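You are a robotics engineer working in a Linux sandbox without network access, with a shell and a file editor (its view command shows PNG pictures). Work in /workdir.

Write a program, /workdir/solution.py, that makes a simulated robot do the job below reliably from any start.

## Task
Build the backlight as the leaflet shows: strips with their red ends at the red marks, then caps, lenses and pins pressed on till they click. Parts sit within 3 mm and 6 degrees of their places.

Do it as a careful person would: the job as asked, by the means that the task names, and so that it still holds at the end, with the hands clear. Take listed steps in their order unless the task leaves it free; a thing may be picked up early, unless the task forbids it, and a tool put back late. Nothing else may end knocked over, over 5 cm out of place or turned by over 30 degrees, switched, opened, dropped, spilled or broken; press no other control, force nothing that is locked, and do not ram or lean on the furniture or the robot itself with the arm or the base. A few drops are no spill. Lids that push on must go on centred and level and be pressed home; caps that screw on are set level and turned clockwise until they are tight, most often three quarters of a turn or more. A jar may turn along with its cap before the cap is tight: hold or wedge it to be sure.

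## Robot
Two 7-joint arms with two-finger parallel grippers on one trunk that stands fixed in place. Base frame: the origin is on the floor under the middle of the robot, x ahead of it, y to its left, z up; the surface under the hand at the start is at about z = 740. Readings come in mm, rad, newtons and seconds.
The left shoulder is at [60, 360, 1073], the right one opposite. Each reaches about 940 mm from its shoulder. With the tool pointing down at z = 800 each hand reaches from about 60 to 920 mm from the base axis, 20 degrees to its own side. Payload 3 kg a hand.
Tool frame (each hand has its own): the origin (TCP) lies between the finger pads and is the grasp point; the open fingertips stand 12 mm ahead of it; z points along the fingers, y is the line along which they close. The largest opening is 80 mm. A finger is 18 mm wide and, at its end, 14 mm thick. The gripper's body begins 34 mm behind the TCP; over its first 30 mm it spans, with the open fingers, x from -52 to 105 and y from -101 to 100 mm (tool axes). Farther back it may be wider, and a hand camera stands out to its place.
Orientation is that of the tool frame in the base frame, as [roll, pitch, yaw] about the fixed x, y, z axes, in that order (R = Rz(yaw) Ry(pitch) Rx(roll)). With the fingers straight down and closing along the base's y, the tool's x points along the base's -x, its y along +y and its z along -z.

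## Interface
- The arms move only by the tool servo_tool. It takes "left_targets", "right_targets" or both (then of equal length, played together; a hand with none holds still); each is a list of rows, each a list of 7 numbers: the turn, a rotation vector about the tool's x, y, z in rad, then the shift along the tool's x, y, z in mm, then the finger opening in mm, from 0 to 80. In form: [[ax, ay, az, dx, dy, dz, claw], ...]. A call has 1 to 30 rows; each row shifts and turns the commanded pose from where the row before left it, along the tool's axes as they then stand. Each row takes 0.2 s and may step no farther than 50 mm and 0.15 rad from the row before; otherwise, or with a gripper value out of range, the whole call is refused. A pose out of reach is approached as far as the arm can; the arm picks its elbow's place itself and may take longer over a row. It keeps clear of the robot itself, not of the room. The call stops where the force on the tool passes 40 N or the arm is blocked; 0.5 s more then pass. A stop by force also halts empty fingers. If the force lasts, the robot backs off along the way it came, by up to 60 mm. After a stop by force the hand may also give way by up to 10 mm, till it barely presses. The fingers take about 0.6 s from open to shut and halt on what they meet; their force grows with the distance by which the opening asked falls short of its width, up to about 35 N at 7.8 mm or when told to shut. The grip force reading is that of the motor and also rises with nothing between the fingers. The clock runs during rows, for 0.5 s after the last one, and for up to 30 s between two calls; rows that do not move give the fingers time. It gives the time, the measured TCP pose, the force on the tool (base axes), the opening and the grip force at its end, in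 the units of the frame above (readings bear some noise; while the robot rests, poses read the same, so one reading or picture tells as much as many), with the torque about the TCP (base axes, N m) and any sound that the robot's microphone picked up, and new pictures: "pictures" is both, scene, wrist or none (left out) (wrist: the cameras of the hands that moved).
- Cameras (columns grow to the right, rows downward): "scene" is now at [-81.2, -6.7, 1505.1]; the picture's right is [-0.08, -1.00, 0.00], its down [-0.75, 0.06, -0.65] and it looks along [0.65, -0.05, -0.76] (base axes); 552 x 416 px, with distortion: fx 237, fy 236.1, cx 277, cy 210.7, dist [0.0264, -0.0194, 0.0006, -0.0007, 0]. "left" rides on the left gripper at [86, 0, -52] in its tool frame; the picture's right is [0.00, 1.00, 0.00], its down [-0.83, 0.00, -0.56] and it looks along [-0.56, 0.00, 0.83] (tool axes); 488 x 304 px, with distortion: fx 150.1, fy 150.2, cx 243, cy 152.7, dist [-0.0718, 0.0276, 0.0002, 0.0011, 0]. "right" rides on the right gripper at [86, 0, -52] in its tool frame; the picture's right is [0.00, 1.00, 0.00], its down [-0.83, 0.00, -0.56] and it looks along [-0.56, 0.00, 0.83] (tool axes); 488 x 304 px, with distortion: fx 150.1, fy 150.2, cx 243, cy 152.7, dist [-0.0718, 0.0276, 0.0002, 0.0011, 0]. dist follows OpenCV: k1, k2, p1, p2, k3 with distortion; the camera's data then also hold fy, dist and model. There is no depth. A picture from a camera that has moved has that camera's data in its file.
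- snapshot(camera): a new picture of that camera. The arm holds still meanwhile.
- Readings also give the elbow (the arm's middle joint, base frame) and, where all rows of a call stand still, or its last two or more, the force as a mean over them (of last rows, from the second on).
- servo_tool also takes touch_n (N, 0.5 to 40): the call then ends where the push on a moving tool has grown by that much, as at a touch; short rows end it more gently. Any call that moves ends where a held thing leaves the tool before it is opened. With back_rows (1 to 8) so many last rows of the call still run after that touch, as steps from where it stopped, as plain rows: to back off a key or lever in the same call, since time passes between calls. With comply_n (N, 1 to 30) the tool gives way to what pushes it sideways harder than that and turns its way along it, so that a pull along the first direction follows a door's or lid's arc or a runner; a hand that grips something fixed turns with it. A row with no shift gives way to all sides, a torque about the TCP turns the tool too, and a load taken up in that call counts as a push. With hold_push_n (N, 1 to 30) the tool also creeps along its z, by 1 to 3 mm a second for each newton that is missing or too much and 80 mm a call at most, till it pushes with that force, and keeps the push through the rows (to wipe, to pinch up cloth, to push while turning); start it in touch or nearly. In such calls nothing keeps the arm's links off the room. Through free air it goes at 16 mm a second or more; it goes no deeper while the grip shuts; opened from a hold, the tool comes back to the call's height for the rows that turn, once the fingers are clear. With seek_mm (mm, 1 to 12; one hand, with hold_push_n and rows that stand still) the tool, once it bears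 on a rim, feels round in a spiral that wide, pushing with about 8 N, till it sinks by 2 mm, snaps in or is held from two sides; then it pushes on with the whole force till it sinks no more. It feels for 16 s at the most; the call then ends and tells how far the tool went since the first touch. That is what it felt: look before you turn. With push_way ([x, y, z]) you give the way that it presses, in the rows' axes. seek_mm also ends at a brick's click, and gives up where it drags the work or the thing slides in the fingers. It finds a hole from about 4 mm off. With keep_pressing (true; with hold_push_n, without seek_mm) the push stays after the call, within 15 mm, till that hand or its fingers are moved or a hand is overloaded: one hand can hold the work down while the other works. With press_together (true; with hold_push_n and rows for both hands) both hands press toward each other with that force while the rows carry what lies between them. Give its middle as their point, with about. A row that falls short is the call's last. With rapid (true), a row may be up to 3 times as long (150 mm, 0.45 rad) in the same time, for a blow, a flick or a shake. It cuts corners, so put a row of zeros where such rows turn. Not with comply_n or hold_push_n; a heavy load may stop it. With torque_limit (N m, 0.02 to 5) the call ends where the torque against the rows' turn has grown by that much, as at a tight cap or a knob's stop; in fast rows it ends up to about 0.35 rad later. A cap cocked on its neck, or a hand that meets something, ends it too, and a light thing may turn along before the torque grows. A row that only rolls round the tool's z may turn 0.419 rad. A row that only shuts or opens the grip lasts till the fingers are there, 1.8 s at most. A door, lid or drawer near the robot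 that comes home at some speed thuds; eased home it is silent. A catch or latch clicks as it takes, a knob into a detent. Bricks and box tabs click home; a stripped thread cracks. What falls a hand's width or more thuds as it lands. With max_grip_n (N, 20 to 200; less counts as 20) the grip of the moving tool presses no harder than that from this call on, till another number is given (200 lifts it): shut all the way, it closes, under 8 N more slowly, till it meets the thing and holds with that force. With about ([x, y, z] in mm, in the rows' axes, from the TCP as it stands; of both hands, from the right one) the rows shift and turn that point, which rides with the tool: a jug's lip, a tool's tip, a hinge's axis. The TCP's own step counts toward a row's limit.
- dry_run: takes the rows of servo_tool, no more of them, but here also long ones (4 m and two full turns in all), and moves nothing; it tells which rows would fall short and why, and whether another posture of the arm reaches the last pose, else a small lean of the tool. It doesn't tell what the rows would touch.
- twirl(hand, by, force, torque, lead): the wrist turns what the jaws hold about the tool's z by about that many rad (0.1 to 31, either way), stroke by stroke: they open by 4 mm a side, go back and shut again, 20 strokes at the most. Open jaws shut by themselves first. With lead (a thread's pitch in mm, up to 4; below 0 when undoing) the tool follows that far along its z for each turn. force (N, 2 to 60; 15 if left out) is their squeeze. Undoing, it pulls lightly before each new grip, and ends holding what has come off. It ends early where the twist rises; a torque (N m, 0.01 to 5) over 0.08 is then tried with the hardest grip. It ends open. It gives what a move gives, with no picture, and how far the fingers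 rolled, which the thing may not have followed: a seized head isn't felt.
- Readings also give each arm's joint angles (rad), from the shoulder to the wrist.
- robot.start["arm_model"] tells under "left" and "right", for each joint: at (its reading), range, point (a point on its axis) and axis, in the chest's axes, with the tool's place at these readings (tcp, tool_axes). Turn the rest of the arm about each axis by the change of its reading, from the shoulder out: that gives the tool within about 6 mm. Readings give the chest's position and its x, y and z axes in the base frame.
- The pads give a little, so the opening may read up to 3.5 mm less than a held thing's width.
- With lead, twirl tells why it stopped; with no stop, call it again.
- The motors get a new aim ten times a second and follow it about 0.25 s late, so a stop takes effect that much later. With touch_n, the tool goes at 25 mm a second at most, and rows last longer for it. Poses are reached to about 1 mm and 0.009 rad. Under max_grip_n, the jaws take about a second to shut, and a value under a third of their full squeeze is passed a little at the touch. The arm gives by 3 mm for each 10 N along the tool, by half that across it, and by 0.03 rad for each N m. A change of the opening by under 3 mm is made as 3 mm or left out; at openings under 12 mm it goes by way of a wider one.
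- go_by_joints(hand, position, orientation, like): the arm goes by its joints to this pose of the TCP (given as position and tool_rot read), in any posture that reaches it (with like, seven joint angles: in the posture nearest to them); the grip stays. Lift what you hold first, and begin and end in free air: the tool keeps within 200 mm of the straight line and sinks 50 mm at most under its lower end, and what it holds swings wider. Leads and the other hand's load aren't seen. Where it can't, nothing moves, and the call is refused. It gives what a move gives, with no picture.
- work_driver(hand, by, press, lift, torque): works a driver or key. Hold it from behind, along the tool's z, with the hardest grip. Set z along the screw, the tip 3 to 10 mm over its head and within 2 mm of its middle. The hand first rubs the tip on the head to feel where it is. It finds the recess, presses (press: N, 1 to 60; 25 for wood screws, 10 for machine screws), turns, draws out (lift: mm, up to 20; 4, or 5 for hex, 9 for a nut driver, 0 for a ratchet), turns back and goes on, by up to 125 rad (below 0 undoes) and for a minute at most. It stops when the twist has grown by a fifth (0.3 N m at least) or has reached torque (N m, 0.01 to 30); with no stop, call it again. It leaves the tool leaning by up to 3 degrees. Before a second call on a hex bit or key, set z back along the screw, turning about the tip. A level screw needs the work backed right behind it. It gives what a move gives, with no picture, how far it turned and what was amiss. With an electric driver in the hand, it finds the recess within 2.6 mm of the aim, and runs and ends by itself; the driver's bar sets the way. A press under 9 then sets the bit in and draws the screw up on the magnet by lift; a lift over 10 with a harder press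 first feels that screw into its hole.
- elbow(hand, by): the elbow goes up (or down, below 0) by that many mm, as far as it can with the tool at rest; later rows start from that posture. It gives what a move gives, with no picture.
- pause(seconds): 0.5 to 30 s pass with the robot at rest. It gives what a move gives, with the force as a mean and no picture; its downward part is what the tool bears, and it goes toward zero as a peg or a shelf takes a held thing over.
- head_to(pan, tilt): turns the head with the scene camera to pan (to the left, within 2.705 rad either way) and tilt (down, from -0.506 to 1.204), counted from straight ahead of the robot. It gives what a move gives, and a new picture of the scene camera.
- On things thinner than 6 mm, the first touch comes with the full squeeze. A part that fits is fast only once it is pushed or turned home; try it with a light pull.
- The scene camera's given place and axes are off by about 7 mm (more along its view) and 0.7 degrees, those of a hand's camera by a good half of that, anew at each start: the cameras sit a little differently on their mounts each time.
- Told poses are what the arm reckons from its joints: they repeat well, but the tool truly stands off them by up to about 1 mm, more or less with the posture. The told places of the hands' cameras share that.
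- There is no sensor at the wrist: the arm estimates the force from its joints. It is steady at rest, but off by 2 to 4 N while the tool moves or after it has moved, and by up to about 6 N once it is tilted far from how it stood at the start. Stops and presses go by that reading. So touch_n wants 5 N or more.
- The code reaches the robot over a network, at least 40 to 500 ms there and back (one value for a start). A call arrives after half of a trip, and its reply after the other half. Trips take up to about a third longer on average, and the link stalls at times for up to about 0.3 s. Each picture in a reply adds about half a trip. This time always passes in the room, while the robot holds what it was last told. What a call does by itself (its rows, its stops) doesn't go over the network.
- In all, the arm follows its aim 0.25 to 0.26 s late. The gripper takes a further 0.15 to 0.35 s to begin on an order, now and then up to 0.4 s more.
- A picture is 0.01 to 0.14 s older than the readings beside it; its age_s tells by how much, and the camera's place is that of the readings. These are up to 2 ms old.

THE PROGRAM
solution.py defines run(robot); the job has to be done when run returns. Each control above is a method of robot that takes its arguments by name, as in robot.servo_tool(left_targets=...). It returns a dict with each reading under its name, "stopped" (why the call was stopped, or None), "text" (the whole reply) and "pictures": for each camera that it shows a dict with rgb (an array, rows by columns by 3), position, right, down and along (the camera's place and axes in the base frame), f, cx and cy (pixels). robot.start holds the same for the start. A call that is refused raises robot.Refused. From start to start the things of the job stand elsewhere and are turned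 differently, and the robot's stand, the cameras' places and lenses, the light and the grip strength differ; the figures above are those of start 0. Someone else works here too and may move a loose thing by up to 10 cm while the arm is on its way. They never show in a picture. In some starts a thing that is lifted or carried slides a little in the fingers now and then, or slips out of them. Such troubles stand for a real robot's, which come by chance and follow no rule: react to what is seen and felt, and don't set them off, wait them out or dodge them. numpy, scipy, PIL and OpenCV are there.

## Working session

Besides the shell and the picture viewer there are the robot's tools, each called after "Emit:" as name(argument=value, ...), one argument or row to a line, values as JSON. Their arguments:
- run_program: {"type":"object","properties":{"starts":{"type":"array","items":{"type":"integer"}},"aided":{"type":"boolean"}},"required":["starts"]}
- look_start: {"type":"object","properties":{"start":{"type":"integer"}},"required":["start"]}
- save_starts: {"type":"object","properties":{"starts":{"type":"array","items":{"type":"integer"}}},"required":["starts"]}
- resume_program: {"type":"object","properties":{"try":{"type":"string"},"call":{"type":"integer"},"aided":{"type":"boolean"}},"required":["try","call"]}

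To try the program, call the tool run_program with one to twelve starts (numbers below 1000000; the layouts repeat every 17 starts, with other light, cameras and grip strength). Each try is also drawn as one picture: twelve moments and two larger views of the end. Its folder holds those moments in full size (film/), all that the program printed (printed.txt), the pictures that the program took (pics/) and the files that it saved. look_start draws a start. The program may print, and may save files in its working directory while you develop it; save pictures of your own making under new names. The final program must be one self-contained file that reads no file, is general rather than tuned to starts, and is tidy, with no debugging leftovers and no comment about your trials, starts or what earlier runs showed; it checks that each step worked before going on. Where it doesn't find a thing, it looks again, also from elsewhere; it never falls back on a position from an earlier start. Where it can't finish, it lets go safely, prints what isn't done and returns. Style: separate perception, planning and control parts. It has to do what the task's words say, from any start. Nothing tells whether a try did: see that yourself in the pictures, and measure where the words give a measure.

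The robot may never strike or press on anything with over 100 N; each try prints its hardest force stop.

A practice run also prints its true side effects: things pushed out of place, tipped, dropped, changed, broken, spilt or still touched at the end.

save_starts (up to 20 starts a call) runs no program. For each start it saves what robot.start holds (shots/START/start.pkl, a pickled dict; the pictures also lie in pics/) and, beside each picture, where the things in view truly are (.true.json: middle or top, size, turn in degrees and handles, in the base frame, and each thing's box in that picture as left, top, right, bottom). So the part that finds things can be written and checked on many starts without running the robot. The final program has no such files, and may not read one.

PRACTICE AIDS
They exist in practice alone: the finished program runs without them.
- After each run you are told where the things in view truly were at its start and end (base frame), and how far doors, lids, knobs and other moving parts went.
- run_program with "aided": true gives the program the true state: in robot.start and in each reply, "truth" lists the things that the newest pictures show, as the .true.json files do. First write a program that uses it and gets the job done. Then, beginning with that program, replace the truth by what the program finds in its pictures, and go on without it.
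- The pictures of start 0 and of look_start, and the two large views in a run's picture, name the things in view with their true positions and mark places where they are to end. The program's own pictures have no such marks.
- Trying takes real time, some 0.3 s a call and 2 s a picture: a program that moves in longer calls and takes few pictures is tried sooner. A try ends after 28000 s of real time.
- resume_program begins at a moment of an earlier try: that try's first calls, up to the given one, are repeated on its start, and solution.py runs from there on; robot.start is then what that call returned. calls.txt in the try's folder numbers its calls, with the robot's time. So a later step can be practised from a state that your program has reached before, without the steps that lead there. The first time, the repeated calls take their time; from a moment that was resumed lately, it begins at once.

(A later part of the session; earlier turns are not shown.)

```bash
cd /workdir && ls -la src dev && wc -l src/*.py && cat src/a_geometry.py
```

```text
dev:
total 132
drwxr-xr-x  2 agent agent 4096 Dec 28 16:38 .
drwxr-xr-x 10 agent agent 4096 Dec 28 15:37 ..
-rw-r--r--  1 agent agent 2619 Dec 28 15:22 base0.py
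-rw-r--r--  1 agent agent 1134 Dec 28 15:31 c1.py
-rw-r--r--  1 agent agent  675 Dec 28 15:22 cal5L.pkl
-rw-r--r--  1 agent agent 1241 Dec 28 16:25 close.py
-rw-r--r--  1 agent agent 1166 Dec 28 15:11 e1.py
-rw-r--r--  1 agent agent 2658 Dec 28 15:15 e2.py
-rw-r--r--  1 agent agent 1291 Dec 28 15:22 e3.py
-rw-r--r--  1 agent agent 2492 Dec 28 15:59 harness.py
-rw-r--r--  1 agent agent 2009 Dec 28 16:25 lay.py
-rw-r--r--  1 agent agent 3549 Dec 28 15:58 lib.py
-rw-r--r--  1 agent agent  566 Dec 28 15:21 m1.py
-rw-r--r--  1 agent agent 1563 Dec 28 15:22 m2.py
-rw-r--r--  1 agent agent  409 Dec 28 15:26 m3.py
-rw-r--r--  1 agent agent 1061 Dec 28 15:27 m4.py
-rw-r--r--  1 agent agent  832 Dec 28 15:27 m5.py
-rw-r--r--  1 agent agent 1572 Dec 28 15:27 m6.py
-rw-r--r--  1 agent agent 1362 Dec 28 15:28 m7.py
-rwxr-xr-x  1 agent agent  189 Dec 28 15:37 mk.sh
-rw-r--r--  1 agent agent  863 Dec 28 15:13 mont.py
-rw-r--r--  1 agent agent  738 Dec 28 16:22 plans.py
-rw-r--r--  1 agent agent 1102 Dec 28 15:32 t1.py
-rw-r--r--  1 agent agent 2121 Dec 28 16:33 t2.py
-rw-r--r--  1 agent agent 2004 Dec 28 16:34 t3.py
-rw-r--r--  1 agent agent 1394 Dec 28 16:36 t4.py
-rw-r--r--  1 agent agent  915 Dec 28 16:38 t5.py
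-rw-r--r--  1 agent agent 4744 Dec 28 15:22 vis0.py
-rw-r--r--  1 agent agent 2540 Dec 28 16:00 x0.py
-rw-r--r--  1 agent agent 3231 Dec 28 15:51 x1.py
-rw-r--r--  1 agent agent 1988 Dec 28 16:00 x2.py
-rw-r--r--  1 agent agent 2805 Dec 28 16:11 x3.py

src:
total 96
drwxr-xr-x  2 agent agent  4096 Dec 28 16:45 .
drwxr-xr-x 10 agent agent  4096 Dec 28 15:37 ..
-rw-r--r--  1 agent agent 10466 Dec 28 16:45 a_geometry.py
-rw-r--r--  1 agent agent 12179 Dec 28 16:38 b1_view.py
-rw-r--r--  1 agent agent 11293 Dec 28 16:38 b2_chassis.py
-rw-r--r--  1 agent agent  6918 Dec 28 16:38 b3_parts.py
-rw-r--r--  1 agent agent  9280 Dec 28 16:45 b4_scene.py
-rw-r--r--  1 agent agent  2717 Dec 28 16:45 c1_reach.py
-rw-r--r--  1 agent agent  1737 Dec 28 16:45 c2_relief.py
-rw-r--r--  1 agent agent 13533 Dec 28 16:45 c3_planner.py
-rw-r--r--  1 agent agent  5998 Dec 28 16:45 d_arm.py
  316 src/a_geometry.py
  261 src/b1_view.py
  217 src/b2_chassis.py
  134 src/b3_parts.py
  172 src/b4_scene.py
   55 src/c1_reach.py
   44 src/c2_relief.py
  252 src/c3_planner.py
  135 src/d_arm.py
 1586 total
"""Builds the backlight: three strips, six caps, nine lenses and two pins.

The file has five parts: geometry and the parts' drawings, perception,
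planning, control, and the job itself.  Lengths are in mm, angles in rad.
"""
import functools
import itertools
from dataclasses import dataclass, field, replace

import cv2
import numpy as np
from scipy.ndimage import gaussian_filter1d
from scipy.spatial.transform import Rotation

# =============================================================================
# Geometry
# =============================================================================

UP = np.array([0.0, 0.0, 1.0])
DEG = np.pi / 180


def vec(*values):
    return np.array(values, float)


def unit(vector):
    return vector / (np.linalg.norm(vector, axis=-1, keepdims=True) + 1e-12)


def wrap(angle):
    return (angle + np.pi) % (2 * np.pi) - np.pi


def heading(yaw):
    return vec(np.cos(yaw), np.sin(yaw), 0)


def bearing(vector):
    return float(np.arctan2(vector[1], vector[0]))


def apart(a, b):
    """Distance between two points as seen from above."""
    return float(np.hypot(a[0] - b[0], a[1] - b[1]))


def rotation(*vector):
    return cv2.Rodrigues(vec(*vector))[0]


class Frame:
    """A rigid placement; calling it maps local points to the outer frame."""

    def __init__(self, origin=(0, 0, 0), axes=np.eye(3)):
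        self.origin = np.array(origin, float)
        self.axes = np.array(axes, float)

    @classmethod
    def level(cls, origin, yaw):
        return cls(origin, rotation(0, 0, yaw))

    @classmethod
    def nudge(cls, values):
        """Three shifts followed by a rotation vector."""
        return cls(values[:3], rotation(*values[3:6]))

    def __call__(self, points):
        return np.asarray(points, float) @ self.axes.T + self.origin

    def __matmul__(self, other):
        return Frame(self(other.origin), self.axes @ other.axes)

    def inverse(self):
        return Frame(-self.axes.T @ self.origin, self.axes.T)

    @property
    def yaw(self):
        return bearing(self.axes[:, 0])

    @property
    def axis(self):
        return self.axes[:, 2]


@dataclass(frozen=True)
class Pose:
    """A tool pose with a level closing line.

    yaw is the way the hand camera faces and is not wrapped, so that it also
    tells how far the wrist is wound.  With lean above 0 the fingers point
    ahead and the camera sinks.
    """
    position: np.ndarray
    yaw: float
    lean: float = 0.0

    @property
    def frame(self):
        axes = rotation(0, 0, self.yaw) @ rotation(0, np.pi - self.lean, 0)
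        return Frame(self.position, axes)

    @classmethod
    def placing(cls, tool_point, target, yaw, lean=0.0):
        """The pose that brings a point of the tool to the target."""
        return cls(target - cls(np.zeros(3), yaw, lean).frame(tool_point), yaw, lean)

    @classmethod
    def near(cls, frame, yaw):
        """The pose nearest to a tool frame, wound about as far as yaw."""
        yaw += wrap(bearing(frame.axes[:, 1]) - np.pi / 2 - yaw)
        return cls(frame.origin, yaw, np.arctan2(frame.axis @ heading(yaw), -frame.axis[2]))

    def moved(self, shift):
        return replace(self, position=self.position + shift)

    def raised(self, height):
        return self.moved(height * UP)

    def steps_to(self, goal, longest, widest):
        """Even steps along the straight way to the goal."""
        shift, turn, tip = goal.position - self.position, goal.yaw - self.yaw, goal.lean - self.lean
        count = int(np.ceil(max(np.linalg.norm(shift) / longest, np.hypot(turn, tip) / widest, 1)))
        return [Pose(self.position + share * shift, self.yaw + share * turn, self.lean + share * tip)
                for share in np.arange(1, count + 1) / count]


def ring(radius, height, count=32):
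    angles = np.arange(count) * 2 * np.pi / count
    return np.stack([radius * np.cos(angles), radius * np.sin(angles), np.full(count, float(height))], -1)


def grid(xs, ys, z=0.0):
    """Points in rows of equal y."""
    return np.stack([*np.meshgrid(xs, ys), np.full((len(ys), len(xs)), float(z))], -1)


def block(xs, ys, top, bottom=0.0):
    """The corners of a box."""
    return np.array(list(itertools.product(xs, ys, (bottom, top))), float)


def slab(half, top, bottom=0.0):
    return block((-half[0], half[0]), (-half[1], half[1]), top, bottom)


# =============================================================================
# Drawings of the things
# =============================================================================

NOMINAL_TABLE = 740.0

# The chassis: origin under its middle, x away from the red marks.
CHASSIS_HALF = (171.8, 103.7)
WALL_HEIGHT = 19.3
WALL_THICKNESS = 3.0
FLOOR_HEIGHT = 5.5
RIB_ROWS = (-60.0, 0.0, 60.0)
RIB_HALF_WIDTH = 6.5
RIB_HEIGHT = 10.3
STUD_HEIGHT = 21.0
MARK_SPAN = (-165.2, -152.0)
MARK_HALF_WIDTH = 10.75
SOCKETS = ((-40.0, 30.0), (40.0, -30.0))
SOCKET_RADIUS = 7.75
SOCKET_BORE = 2.7
SOCKET_HEIGHT = 11.0
LAID_STRIP_HEIGHT = 13.0

# A strip: origin in the middle of its upper face, x away from the red end.
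STRIP_HALF = (150.0, 10.0)
STRIP_THICKNESS = 2.0
STRIP_HOLES = (-118.0, 135.0)
HOLE_RADIUS = 2.3
DIODES = (-80.0, 0.0, 80.0)
DIODE_RADIUS = 2.5
DIODE_HEIGHT = 3.0
PLUG_SPAN = (-148.0, -136.0)
PLUG_HALF_WIDTH = 7.0
PLUG_HEIGHT = 6.7
PLUG = vec(sum(PLUG_SPAN) / 2, 0, PLUG_HEIGHT)

# What the parts are supplied on: origin under the middle, x along the longer side.
TRAY_HEIGHT = 12.0
HOLDER_HALF = (90.0, 62.5)
HOLDER_HOLES = ((-69.0, -25.0), (-69.0, 25.0), (69.0, -25.0), (69.0, 25.0))
HOLDER_BORE = 3.0
BOARD_HALF = (65.0, 35.0)
RACK_HALF = (100.0, 67.5)
RACK_PLATE = 5.0
RACK_HEIGHT = 18.0
RACK_BAR = (84.0, 96.0)

# The leaflet: origin in the middle of its lower edge, x toward its back.
LEAFLET_HALF_WIDTH = 210.0
LEAFLET_HEIGHT = 265.0
LEAFLET_RAKE = 110.0
LEAFLET_DEPTH = 195.0

# Each thing as convex pieces.
CHASSIS_PIECES = (
    [slab(CHASSIS_HALF, FLOOR_HEIGHT)]
    + [block((x * CHASSIS_HALF[0], x * (CHASSIS_HALF[0] - WALL_THICKNESS)), (-CHASSIS_HALF[1], CHASSIS_HALF[1]),
             WALL_HEIGHT + 1) for x in (-1, 1)]
    + [block((-CHASSIS_HALF[0], CHASSIS_HALF[0]), (y * CHASSIS_HALF[1], y * (CHASSIS_HALF[1] - WALL_THICKNESS)),
             WALL_HEIGHT + 1) for y in (-1, 1)]
    + [slab((STRIP_HALF[0], RIB_HALF_WIDTH), LAID_STRIP_HEIGHT - STRIP_THICKNESS) + (0, y, 0) for y in RIB_ROWS]
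    + [ring(HOLE_RADIUS, STUD_HEIGHT, 8) + (x, y, 0) for x in STRIP_HOLES for y in RIB_ROWS]
    + [ring(SOCKET_RADIUS, SOCKET_HEIGHT, 12) + (x, y, 0) for x, y in SOCKETS])
STRIP_PIECES = (
    [block((x, x + 30), (-STRIP_HALF[1], STRIP_HALF[1]), 0, -STRIP_THICKNESS)
     for x in np.arange(-STRIP_HALF[0], STRIP_HALF[0], 30)]
    + [block(PLUG_SPAN, (-PLUG_HALF_WIDTH, PLUG_HALF_WIDTH), PLUG_HEIGHT)]
    + [ring(DIODE_RADIUS + 1, DIODE_HEIGHT, 8) + (x, 0, 0) for x in DIODES])
PIECES = {
    "chassis": CHASSIS_PIECES,
    "holder": [slab(HOLDER_HALF, TRAY_HEIGHT)],
    "board": [slab(BOARD_HALF, TRAY_HEIGHT)],
    "rack": [slab(RACK_HALF, RACK_PLATE)] + [block(x * vec(*RACK_BAR), (-RACK_HALF[1], RACK_HALF[1]), RACK_HEIGHT)
                                             for x in (-1, 1)],
    "leaflet": [block((share * LEAFLET_RAKE - 4, LEAFLET_DEPTH), (-LEAFLET_HALF_WIDTH - 4, LEAFLET_HALF_WIDTH + 4),
                      (share + 0.05) * LEAFLET_HEIGHT) for share in np.arange(0, 1, 0.05)],
}


@dataclass(frozen=True)
class Kind:
    """A small part, round about its z, with the origin in the middle of its drum.

    profile runs from the middle of the underside round to the middle of the
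    top; each corner has its radius, its height and how light the face before it is.
    """
    name: str
    radius: float
    half_height: float
    profile: tuple
    colour: tuple
    brightness: tuple
    side_light: float

    @property
    def drum(self):
        """The heights between which the part is widest."""
        return [height for radius, height, _ in self.profile if radius > self.radius - 0.2]

    @property
    def pieces(self):
        corners = [ring(radius, height, 12) for radius, height, _ in self.profile]
        return [np.vstack(pair) for pair in zip(corners, corners[1:])]


CAP = Kind("cap", 6.0, 5.5,
           ((0, 2.5, 0), (2.6, 2.5, 0.1), (2.6, -5.5, 0.25), (6, -5.5, 1), (6, 4.7, 1), (5.3, 5.5, 1), (0, 5.5, 1)),
           (0.24, 0.45, 1.0), (80, 230), 0.42)
LENS = Kind("lens", 9.0, 4.1,
            ((0, -1, 0), (4.3, -1, 0.62), (4.3, -4.1, 0.9), (8.9, -4.1, 1), (8.9, 2.5, 1), (7.7, 4.1, 1),
             (2.3, 4.1, 1), (0, 4.1, 0.7)),
            (0.94, 0.99, 1.0), (130, 270), 0.34)
PIN = Kind("pin", 6.5, 4.0,
           ((0, -10.5, 0), (1.5, -10.5, 1), (2.5, -9.3, 1), (2.5, -4, 0.85), (6.5, -4, 1), (6.5, 4, 1), (3.5, 4, 1),
            (1, 16.7, 1), (0, 16.7, 1)),
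           (1.0, 0.99, 0.88), (130, 270), 0.5)


def posed(centre, yaw, tilt):
    """A part's frame whose axis has fallen from upright by tilt, toward yaw."""
    return Frame(centre, rotation(0, 0, yaw) @ rotation(0, tilt, 0))


@dataclass(eq=False)
class Part:
    kind: Kind
    centre: np.ndarray
    yaw: float = 0.0
    tilt: float = 0.0

    @property
    def frame(self):
        return posed(self.centre, self.yaw, self.tilt)

    @property
    def upright(self):
        return self.tilt < 12 * DEG

    @property
    def inverted(self):
        return self.tilt > 168 * DEG

    @property
    def clearance(self):
        """How far the centre lies above the lowest edge of the drum."""
        return self.kind.radius * np.sin(self.tilt) + self.kind.half_height * abs(np.cos(self.tilt))


# The gripper, in the tool frame.
CAMERA = vec(86, 0, -52)
CAMERA_TILT = 34 * DEG
CAMERA_PROFILE = ((32, -62), (68, -62), (88, -49), (105, -63), (105, -90))
FINGER_TIP = 12.0
FINGER_HALF_WIDTH = 9.0
FINGER_THICKNESS = 14.0
FINGER_CORNERS = np.array([(x, 0, FINGER_TIP) for x in (-FINGER_HALF_WIDTH, FINGER_HALF_WIDTH)])
STRIP_GRIP_HEIGHT = 7.5


def finger_boxes(opening):
    """Lower and upper corners of the boxes that hold both fingers."""
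    gap = opening / 2
    one = [((-FINGER_HALF_WIDTH, gap, -7), (FINGER_HALF_WIDTH, gap + FINGER_THICKNESS, FINGER_TIP)),
           ((-10, gap + 3, -16), (10, gap + 20, -4)),
           ((-11, gap + 5, -40), (11, gap + 27, -14))]
    other = [((a[0], -b[1], a[2]), (b[0], -a[1], b[2])) for a, b in one]
    return np.array(one + other, float)


PALM_BOX = np.array([(-32, -102, -100), (32, 102, -35)], float)
```

```bash
cd /workdir && cat src/b1_view.py src/b2_chassis.py
```

```text
# =============================================================================
# Perception: pictures and outline fitting
# =============================================================================

# Colour mixes in which the inside of an outline is brighter than its outside.
BRIGHT = vec(1, 1, 1) / 3
DARK = -BRIGHT
PALE = vec(1, 0, 0)
RED = vec(1, -0.5, -0.5)
BLUE = vec(-0.5, -0.5, 1)
YELLOW = vec(0.5, 0.5, -1)
NOT_GREEN = vec(2, -1.8, 0)

TABLE_COLOUR = vec(70, 105, 97)


def colour_test(reds, blues, greens=(0, 999)):
    """A test for colours whose red and blue, as shares of green, and whose green lie in those ranges."""
    def test(rgb):
        red, green, blue = np.moveaxis(rgb + 2, -1, 0)
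        return ((reds[0] * green < red) & (red < reds[1] * green) & (blues[0] * green < blue)
                & (blue < blues[1] * green) & (greens[0] < green) & (green < greens[1]))
    return test


is_table = colour_test((0.5, 0.79), (0.8, 1.06), (35, 170))
is_neutral = colour_test((0.82, 1.12), (0.8, 1.15), (62, 999))
is_pale = colour_test((0.82, 1.12), (0.78, 1.15), (125, 999))
is_black = colour_test((0.8, 1.3), (0.9, 1.4), (0, 66))
is_wood = colour_test((1.08, 1.7), (0.35, 0.86))
is_blue = colour_test((0, 1.0), (1.35, 99), (20, 999))
is_red = colour_test((1.9, 99), (0.6, 2.0), (15, 999))
is_yellow = colour_test((1.02, 1.6), (0, 0.7), (70, 999))


@dataclass
class Optics:
    """What has been learnt about one camera: its mount error and colour cast."""
    mount: Frame = field(default_factory=Frame)
    gain: np.ndarray = field(default_factory=lambda: np.ones(3))
    doubt: float = 5.0


class View:
    """One picture of a hand camera, with the tool's pose at that moment."""

    def __init__(self, picture, optics, tool, opening):
        self.rgb = np.asarray(picture["rgb"], np.float32)
        self.optics, self.tool, self.opening = optics, tool, opening
        left, _, right = np.linalg.svd(
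            np.array([picture["right"], picture["down"], picture["along"]], float).T)
        self.told = Frame(picture["position"], left @ right)
        self.focal = vec(picture["f"], picture.get("fy", picture["f"]))
        self.centre = vec(picture["cx"], picture["cy"])
        self.distortion = np.asarray(picture.get("dist", np.zeros(5)), float)

    @property
    def camera(self):
        return self.told @ self.optics.mount

    def project(self, points):
        local = self.camera.inverse()(points)
        depth = np.maximum(local[..., 2], 1.0)
        x, y = local[..., 0] / depth, local[..., 1] / depth
        k1, k2, p1, p2, k3 = self.distortion
        r2 = x * x + y * y
        bulge = 1 + r2 * (k1 + r2 * (k2 + r2 * k3))
        bent = np.stack([x * bulge + 2 * p1 * x * y + p2 * (r2 + 2 * x * x),
                         y * bulge + p1 * (r2 + 2 * y * y) + 2 * p2 * x * y], -1)
        return np.clip(bent * self.focal + self.centre, -1e4, 1e4)

    def sees(self, points, border=3):
        """Which points lie in the picture and are not behind the gripper."""
        pixels = self.project(points)
        size = vec(*self.rgb.shape[1::-1])
        seen = ((pixels > border) & (pixels < size - 1 - border)).all(-1)
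        to_tool = self.tool.inverse()
        eye = to_tool(self.camera.origin)
        step = 1 / (to_tool(np.asarray(points, float)[seen]) - eye + 1e-9)
        free = np.ones(len(step), bool)
        for low, high in [*finger_boxes(self.opening), PALM_BOX]:
            a = (low - self.optics.doubt - eye) * step
            b = (high + self.optics.doubt - eye) * step
            enter, leave = np.minimum(a, b).max(-1), np.maximum(a, b).min(-1)
            free &= (enter > leave) | (enter > 1) | (leave < 0)
        seen[seen] = free
        return seen

    @property
    def rays(self):
        """The direction of every pixel."""
        height, width, _ = self.rgb.shape
        flat = (grid(range(width), range(height))[..., :2] - self.centre) / self.focal
        flat = cv2.undistortPoints(flat.reshape(-1, 1, 2), np.eye(3), self.distortion).reshape(height, width, 2)
        return unit(np.dstack([flat, np.ones((height, width))]) @ self.camera.axes.T)

    def at_height(self, rays, height):
        eye = self.camera.origin
        return eye + rays * (height - eye[2]) / np.minimum(rays[..., 2:], -0.01)

    def blobs(self, test, rays, allowed=True):
        """The mean ray and the number of pixels of each region that passes a colour test."""
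        mask = test(self.rgb * self.optics.gain) & allowed & (rays[..., 2] < -0.45)
        count, labels = cv2.connectedComponents(mask.astype(np.uint8))
        sums = np.stack([np.bincount(labels[mask], rays[mask][:, k], count) for k in range(3)], -1)
        return list(zip(unit(sums), np.bincount(labels[mask], minlength=count)))[1:]

    def colours_at(self, pixels):
        pixels = pixels.astype(np.float32)
        return self.optics.gain.astype(np.float32) * cv2.remap(
            self.rgb, pixels[..., 0], pixels[..., 1], cv2.INTER_LINEAR,
            borderMode=cv2.BORDER_REPLICATE)

    def colours(self, points):
        """The colours of those points that can be seen."""
        points = np.asarray(points, float).reshape(-1, 3)
        points = points[self.sees(points)]
        return self.colours_at(self.project(points)[None])[0] if len(points) else np.zeros((0, 3))

    def find_edges(self, points, outline, axes, reach):
        """Searches across an outline for the steepest fall in its colour mix.

        Returns which points are visible, at which an edge was found, the
        outward normals in the picture and the edge's offsets along them.
        """
        pixels = self.project(points)
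        along = unit(self.project(points + 0.1 * outline.tangents @ axes.T) - pixels)
        normals = np.stack([-along[:, 1], along[:, 0]], -1)
        steps = np.arange(-reach - 2, reach + 2.01, 0.25)
        colours = self.colours_at(pixels[:, None] + steps[:, None] * normals[:, None])
        profiles = np.einsum("nsc,nc->ns", colours, outline.mixes)
        fall = -4 * gaussian_filter1d(profiles, 2.2, axis=1, order=1)
        fall = np.where(outline.two_way[:, None], abs(fall), fall)
        inner = fall[:, 8:-8]
        peaks = (inner >= fall[:, 7:-9]) & (inner >= fall[:, 9:-7])
        favour = 1 - 0.4 * (steps[8:-8] / reach) ** 2
        best = np.where(peaks, inner * favour, -1).argmax(1)
        index = np.arange(len(points))
        before, peak, after = (fall[index, best + k] for k in (7, 8, 9))
        offsets = steps[best + 8] + 0.125 * (before - after) / np.minimum(before - 2 * peak + after, -1e-6)
        visible = self.sees(points)
        return visible, visible & peaks[index, best] & (peak > 4.0), normals, offsets


@dataclass
class Outline:
    """Points on a thing's edges, running anticlockwise round the brighter side."""
    points: np.ndarray
    tangents: np.ndarray
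    mixes: np.ndarray
    two_way: np.ndarray

    @classmethod
    def of(cls, points, tangents, mix, two_way=False):
        count = len(points)
        return cls(points, unit(tangents), np.tile(mix, (count, 1)), np.full(count, two_way))

    @classmethod
    def join(cls, outlines):
        return cls(*(np.concatenate(column) for column in zip(*(vars(o).values() for o in outlines))))

    @classmethod
    def line(cls, start, end, mix, spacing=3.0, trim=0.0):
        start, end = vec(*start), vec(*end)
        length = np.linalg.norm(end - start)
        shares = np.linspace(trim, length - trim, max(2, round((length - 2 * trim) / spacing) + 1)) / length
        return cls.of(start + shares[:, None] * (end - start), np.tile(end - start, (len(shares), 1)), mix)

    @classmethod
    def rectangle(cls, xs, ys, z, mix, spacing=3.0, trim=2.0):
        corners = [(xs[0], ys[0], z), (xs[1], ys[0], z), (xs[1], ys[1], z), (xs[0], ys[1], z)]
        return cls.join([cls.line(a, b, mix, spacing, trim)
                         for a, b in zip(corners, corners[1:] + corners[:1])])

    @classmethod
    def circle(cls, centre, radius, mix, count=16):
        spokes = ring(1.0, 0.0, count)
        return cls.of(vec(*centre) + radius * spokes, np.cross(UP, spokes), mix)

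    @classmethod
    def silhouette(cls, pieces, eye, mix, spacing=1.5, two_way=False):
        """The outer contour of a union of convex point sets, as seen from eye."""
        ahead = unit(np.concatenate(pieces).mean(0) - eye)
        right = unit(np.cross(ahead, vec(0.36, 0.48, 0.8) if abs(ahead[2]) < 0.4 else vec(1, 0, 0)))
        basis = np.stack([right, np.cross(right, ahead)], -1)

        def flat(points):
            return (100 * (points - eye) @ basis / ((points - eye) @ ahead)[:, None]).astype(np.float32)

        hulls = [piece[cv2.convexHull(flat(piece), returnPoints=False)[:, 0]] for piece in pieces]
        outlines = []
        for hull in hulls:
            loop = np.vstack([hull, hull[:1]])
            run = np.concatenate([[0], np.linalg.norm(np.diff(flat(loop), axis=0), axis=1).cumsum()])
            at = np.arange(0.01, run[-1], spacing)
            side = np.searchsorted(run, at) - 1
            sides = loop[side + 1] - loop[side]
            points = loop[side] + sides * ((at - run[side]) / (run[side + 1] - run[side]))[:, None]
            keep = np.ones(len(points), bool)
            for other in hulls:
                if other is not hull:
                    polygon = flat(other)
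                    keep &= [cv2.pointPolygonTest(polygon, p.tolist(), True) < -0.7 for p in flat(points)]
            outlines.append(cls.of(points[keep], sides[keep], mix, two_way))
        return cls.join(outlines)

    def where(self, keep):
        return Outline(*(column[keep] for column in vars(self).values()))


@dataclass
class Fit:
    values: np.ndarray
    support: float
    count: int


def fit_outline(views, outline_from, place, spread, reaches, start=None):
    """Moves a model until its outline lies on the edges in all the views.

    outline_from(eye) gives the outline for an eye in the model's frame, and
    place(values, view) the model's frame.  spread is how far each value is
    expected to lie from zero, reaches the search widths in pixels.  The
    result's support is the share of the visible outline that lies on an edge.
    """
    spread = np.asarray(spread, float)
    values = np.zeros(len(spread)) if start is None else np.array(start, float)
    hits = shown = 0
    for reach in reaches:
        slopes, misses, mixes, shown = [], [], [], 0
        for view in views:
            frame = place(values, view)
            outline = outline_from(frame.inverse()(view.camera.origin))
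            if not len(outline.points):
                continue
            visible, found, normals, offsets = view.find_edges(frame(outline.points), outline, frame.axes, reach)
            points = outline.points[found]
            base = view.project(frame(points))
            moved = [view.project(place(values + 0.01 * step, view)(points)) for step in np.diag(spread)]
            slopes.append(100 * np.einsum("knc,nc->nk", np.array(moved) - base, normals[found]))
            misses.append(offsets[found])
            mixes.append(outline.mixes[found])
            shown += visible.sum()
        if sum(map(len, misses)) < 6:
            return Fit(values, 0.0, 0)
        misses = np.concatenate(misses)
        # Blur makes bright things look a little larger; allow for it in each colour mix.
        groups = np.unique(np.concatenate(mixes), axis=0, return_inverse=True)[1].ravel()
        slopes = np.hstack([np.concatenate(slopes), 0.25 * np.eye(groups.max() + 1)[groups]])
        pull = np.zeros(slopes.shape[1])
        pull[:len(spread)] = values / spread
        step = np.zeros(slopes.shape[1])
        for scale in np.geomspace(reach, max(0.35, reach / 6), 5):
            weights = 1 / (1 + ((misses - slopes @ step) / scale) ** 2) / 0.5 ** 2
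            weighted = slopes.T * weights
            step = np.linalg.solve(weighted @ slopes + np.eye(len(step)), weighted @ misses - pull)
        values = values + step[:len(spread)] * spread
        hits = int((abs(misses - slopes @ step) < 0.7).sum())
    return Fit(values, hits / max(shown, 1), hits)


# =============================================================================
# Perception: the large things
# =============================================================================

class Overview:
    """Several views merged into one plan of the workplace, at one height."""

    GRAIN = 4.0

    def __init__(self, views, height):
        self.points = grid(np.arange(200, 1100, self.GRAIN), np.arange(-800, 801, self.GRAIN), height)
        self.colours = [view.colours_at(view.project(self.points)) for view in views]
        self.weights = [view.sees(self.points) * unit(view.camera.origin - self.points)[..., 2] ** 4
                        for view in views]

    def votes(self, test):
        """From 1 where all views pass a colour test to -1 where none does; 0 where none sees."""
        return (sum(weight * np.where(test(colours), 1, -1) for colours, weight in zip(self.colours, self.weights))
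                / (sum(self.weights) + 0.01))

    def covered_by(self, frame, half, margin=0.0):
        return (abs(frame.inverse()(self.points)[..., :2]) < vec(*half) + margin).all(-1)

    def best_match(self, votes, pattern, size, yaws):
        """Where a pattern agrees best with the votes: the score, 2 at most, and its x, y and yaw.

        pattern(x, y) gives the regions that should and that should not have votes.
        """
        steps = np.arange(-(size // self.GRAIN), size // self.GRAIN + 1) * self.GRAIN
        best = (-np.inf,)
        for yaw in yaws:
            x, y, _ = np.moveaxis(grid(steps, steps) @ rotation(0, 0, yaw), -1, 0)
            inside, around = pattern(x, y)
            scores = cv2.filter2D(votes, -1, inside / inside.sum() - around / around.sum(),
                                  borderType=cv2.BORDER_CONSTANT)
            cell = np.unravel_index(scores.argmax(), scores.shape)
            best = max(best, (scores[cell], *self.points[cell][:2], yaw))
        return best

    def find_box(self, votes, half, table, least):
        def pattern(x, y):
            beyond = np.maximum(abs(x) - half[0], abs(y) - half[1])
            return beyond < -2, (beyond > 3) & (beyond < 14)

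        score, x, y, yaw = self.best_match(votes, pattern, np.hypot(*half) + 20, np.arange(0, 180, 3) * DEG)
        return Frame.level((x, y, table), yaw) if score > least else None


def slid(frame):
    """Placement for fit_outline: a frame that slides, rises and turns about its z."""
    return lambda values, _view=None: frame @ Frame.level(values[:3], values[3])


def fit_level(views, outline_from, frame, spread, reaches):
    fit = fit_outline(views, outline_from, slid(frame), spread, reaches)
    return slid(frame)(fit.values), fit


def balance_colours(views, table):
    """A first white balance, from the colour that fills most of the workplace."""
    points = grid(np.arange(350, 800, 10), np.arange(-600, 601, 10), table)
    colours = np.concatenate([view.colours(points) for view in views]) + 1
    greener = colours[colours[:, 0] < np.percentile(colours[:, 0] / colours[:, 1], 50) * colours[:, 1]]
    views[0].optics.gain = views[0].optics.gain * TABLE_COLOUR / np.median(greener, axis=0)


def top_edges(half, height, mix):
    """Outline of a box's top, for fit_outline."""
    outline = Outline.rectangle((-half[0], half[0]), (-half[1], half[1]), height, mix, spacing=8, trim=6)
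    return lambda _eye: outline


def box_contour(half, height, mix):
    return lambda eye: Outline.silhouette([slab(half, height)], eye, mix, spacing=3)


rim_outline = top_edges(CHASSIS_HALF, WALL_HEIGHT, NOT_GREEN)
holder_outline = box_contour(HOLDER_HALF, TRAY_HEIGHT, NOT_GREEN + DARK)


def over_the_wall(outline, eye):
    """Leaves out what the chassis' own walls hide."""
    shares = (WALL_HEIGHT - outline.points[:, 2:]) / (eye[2] - outline.points[:, 2:])
    crossing = outline.points + shares * (eye - outline.points)
    return outline.where((abs(crossing[:, :2]) < vec(*CHASSIS_HALF) - WALL_THICKNESS - 2).all(1))


def socket_outline(eye, x=0.0, y=0.0):
    body = np.vstack([ring(SOCKET_RADIUS, FLOOR_HEIGHT), ring(SOCKET_RADIUS, SOCKET_HEIGHT)]) + vec(x, y, 0)
    return Outline.join([Outline.silhouette([body], eye, DARK, spacing=2),
                         Outline.circle((x, y, SOCKET_HEIGHT), SOCKET_BORE, DARK, 12)])


def chassis_outline(eye, bare_rows=RIB_ROWS):
    """The red marks, the sockets and the far edges of the ribs that are still bare."""
    pieces = [socket_outline(eye, x, y) for x, y in SOCKETS]
    for y in RIB_ROWS:
        mark = Outline.rectangle(MARK_SPAN, (y - MARK_HALF_WIDTH, y + MARK_HALF_WIDTH), FLOOR_HEIGHT, RED)
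        lid = RIB_HEIGHT if y in bare_rows else LAID_STRIP_HEIGHT + PLUG_HEIGHT
        hidden_from = -STRIP_HALF[0] - 1 - max(0.0, eye[0] + STRIP_HALF[0]) * (lid - FLOOR_HEIGHT) / (eye[2] - lid)
        pieces.append(mark.where(mark.points[:, 0] < hidden_from))
    for y in bare_rows:
        for side in (-1, 1):
            edge = y + side * RIB_HALF_WIDTH
            if side * (edge - eye[1]) > 0:
                pieces.append(Outline.line((side * 110, edge, RIB_HEIGHT), (-side * 110, edge, RIB_HEIGHT),
                                           DARK, spacing=12))
    return over_the_wall(Outline.join(pieces), eye)


def find_chassis(views, table):
    """Searches the whole table for the chassis; returns its frame, or None."""
    overview = Overview(views, table + WALL_HEIGHT)
    frame = overview.find_box(overview.votes(is_neutral), CHASSIS_HALF, table, 1.0)
    if frame is None:
        return None
    frame, _ = fit_level(views, rim_outline, frame, (10, 10, 0.01, 0.05), (6, 4, 3))
    marks = grid(np.arange(MARK_SPAN[0] - 4, MARK_SPAN[1] + 9, 2), np.add.outer(RIB_ROWS, (-6, 0, 6)).ravel(),
                 FLOOR_HEIGHT)
    ends = [frame, frame @ Frame.level((0, 0, 0), np.pi)]
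    redness = [sum((view.colours(end(marks)) @ RED > 30).sum() for view in views) for end in ends]
    return ends[int(np.argmax(redness))] if max(redness) > 2 * min(redness) + 5 else None


def find_furniture(views, table):
    """Finds the chassis, the leaflet and what the parts are supplied on; returns their frames by name."""
    found = {"chassis": find_chassis(views, table)}
    low, trays = Overview(views, table), Overview(views, table + TRAY_HEIGHT)
    elsewhere = ~trays.covered_by(found["chassis"], CHASSIS_HALF, 4) if found["chassis"] else 1
    green, wood = trays.votes(is_table), trays.votes(is_wood)

    def lower_edge(x, y):
        along = abs(y) < LEAFLET_HALF_WIDTH
        beside = (abs(abs(y) - LEAFLET_HALF_WIDTH - 25) < 15) & (abs(x - 8) < 8)
        return along & (x > 3) & (x < 45), (along & (x < -4) & (x > -20)) | beside

    score, x, y, yaw = low.best_match(-low.votes(is_table) * elsewhere * (low.points[..., 0] > 700), lower_edge,
                                      LEAFLET_HALF_WIDTH + 50, np.arange(-44, 45, 2) * DEG)
    if score > 1.2:
        found["leaflet"] = Frame.level((x, y, table), yaw)
        elsewhere = elsewhere & ~trays.covered_by(found["leaflet"] @ Frame((200, 0, 0)), (200, LEAFLET_HALF_WIDTH), 20)
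    found["holder"] = trays.find_box(np.maximum(trays.votes(is_black), -green - 1) * elsewhere, HOLDER_HALF, table, 1.0)
    found["board"] = trays.find_box(wood * elsewhere, BOARD_HALF, table, 1.3)
    if found["board"]:
        elsewhere = elsewhere & ~trays.covered_by(found["board"], BOARD_HALF, 6)
    found["rack"] = trays.find_box(np.where(elsewhere, (wood - green) / 2, -1), RACK_HALF, table, 0.7)
    for name, outline_from in (("holder", holder_outline), ("board", top_edges(BOARD_HALF, TRAY_HEIGHT, PALE)),
                               ("rack", top_edges(RACK_HALF, RACK_PLATE, NOT_GREEN))):
        if found[name]:
            found[name], _ = fit_level(views, outline_from, found[name], (4, 4, 0.01, 0.04), (3, 2, 2))
    return {name: frame for name, frame in found.items() if frame}


def calibrate(views, chassis):
    """Learns a camera's mount error and colour cast from its views of the bare chassis.

    Returns the chassis' frame as that arm sees it, or None if the views don't agree.
    """
    optics = views[0].optics

    def place(values, view):
        return (view.camera @ Frame.nudge(values[4:]).inverse() @ view.told.inverse()
                @ slid(chassis)(values))

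    spread = (8, 8, 0.05, 0.03, 5, 5, 5, 0.01, 0.01, 0.01)
    rough = fit_outline(views, rim_outline, place, spread, (14, 10, 6, 4, 3))
    fine = fit_outline(views, chassis_outline, place, spread, (4, 3, 2, 2, 2), rough.values)
    if fine.support < 0.6:
        return None
    optics.mount, optics.doubt = Frame.nudge(fine.values[4:]), 1.0
    chassis = slid(chassis)(fine.values)
    floor = chassis(grid(range(-120, 121, 10), (-36, -24, 24, 36), FLOOR_HEIGHT))
    white = np.concatenate([view.colours(floor) for view in views])
    white = white[((white / optics.gain).max(1) < 250) & (white.min(1) > 120)]
    if len(white):
        optics.gain = optics.gain / np.median(white / white[:, 1:2], axis=0)
    return chassis


def strip_outline(_eye=None):
    x, y = STRIP_HALF
    return Outline.join(
        [Outline.line((-side * 130, -side * y, 0), (side * 130, -side * y, 0), BRIGHT, 8) for side in (1, -1)]
        + [Outline.circle((x, 0, 0), HOLE_RADIUS, DARK, 8) for x in STRIP_HOLES]
        + [Outline.circle((x, 0, DIODE_HEIGHT), DIODE_RADIUS, YELLOW, 12) for x in DIODES]
        + [Outline.rectangle(PLUG_SPAN, (-PLUG_HALF_WIDTH, PLUG_HALF_WIDTH), PLUG_HEIGHT, RED, 4)])


def fit_strip(views, frame, spread=(6, 6, 6, 0.02, 0.03, 0.03), reaches=(5, 3, 2, 2)):
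    """Refines a strip's frame; returns None if no strip is there."""
    fit = fit_outline(views, strip_outline, lambda values, _view: frame @ Frame.nudge(values), spread, reaches)
    return frame @ Frame.nudge(fit.values) if fit.support > 0.6 and fit.count > 30 else None


def find_strips(views, table):
    """Finds strips by a red plug with three yellow diodes in line."""
    yaws = np.arange(0, 360, 0.5) * DEG
    probes = np.array([[(x + dx, 0, DIODE_HEIGHT) for dx in (0, -9, 9)] for x in DIODES]) - PLUG
    fan = np.stack([probes @ rotation(0, 0, yaw).T for yaw in yaws])
    plugs = [(view, ray) for view in views for ray, pixels in view.blobs(is_red, view.rays) if pixels > 5]
    strips = []
    for view, ray in sorted(plugs, key=lambda plug: plug[1][2]):
        guesses = np.array([view.at_height(ray, table + height + PLUG_HEIGHT) for height in range(2, 24, 3)])
        if any(apart(guess, strip(PLUG)) < 12 for guess in guesses for strip in strips):
            continue
        points = (guesses[:, None, None, None] + fan).reshape(-1, 3, 3)
        yellow = np.array([other.colours_at(other.project(points)) @ YELLOW for other in views])
        seen = np.array([other.sees(points[:, 0]) for other in views])
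        contrast = (seen * (yellow[..., 0] - yellow[..., 1:].max(-1))).max(0).clip(0, 50)
        scores = contrast.reshape(len(guesses), len(yaws), len(DIODES)).sum(-1)
        index, turn = np.unravel_index(scores.argmax(), scores.shape)
        strip = scores.max() > 45 and fit_strip(views, Frame.level(guesses[index], yaws[turn]) @ Frame(-PLUG))
        if strip and all(apart(strip.origin, other.origin) > 12 for other in strips):
            strips.append(strip)
    return strips
```

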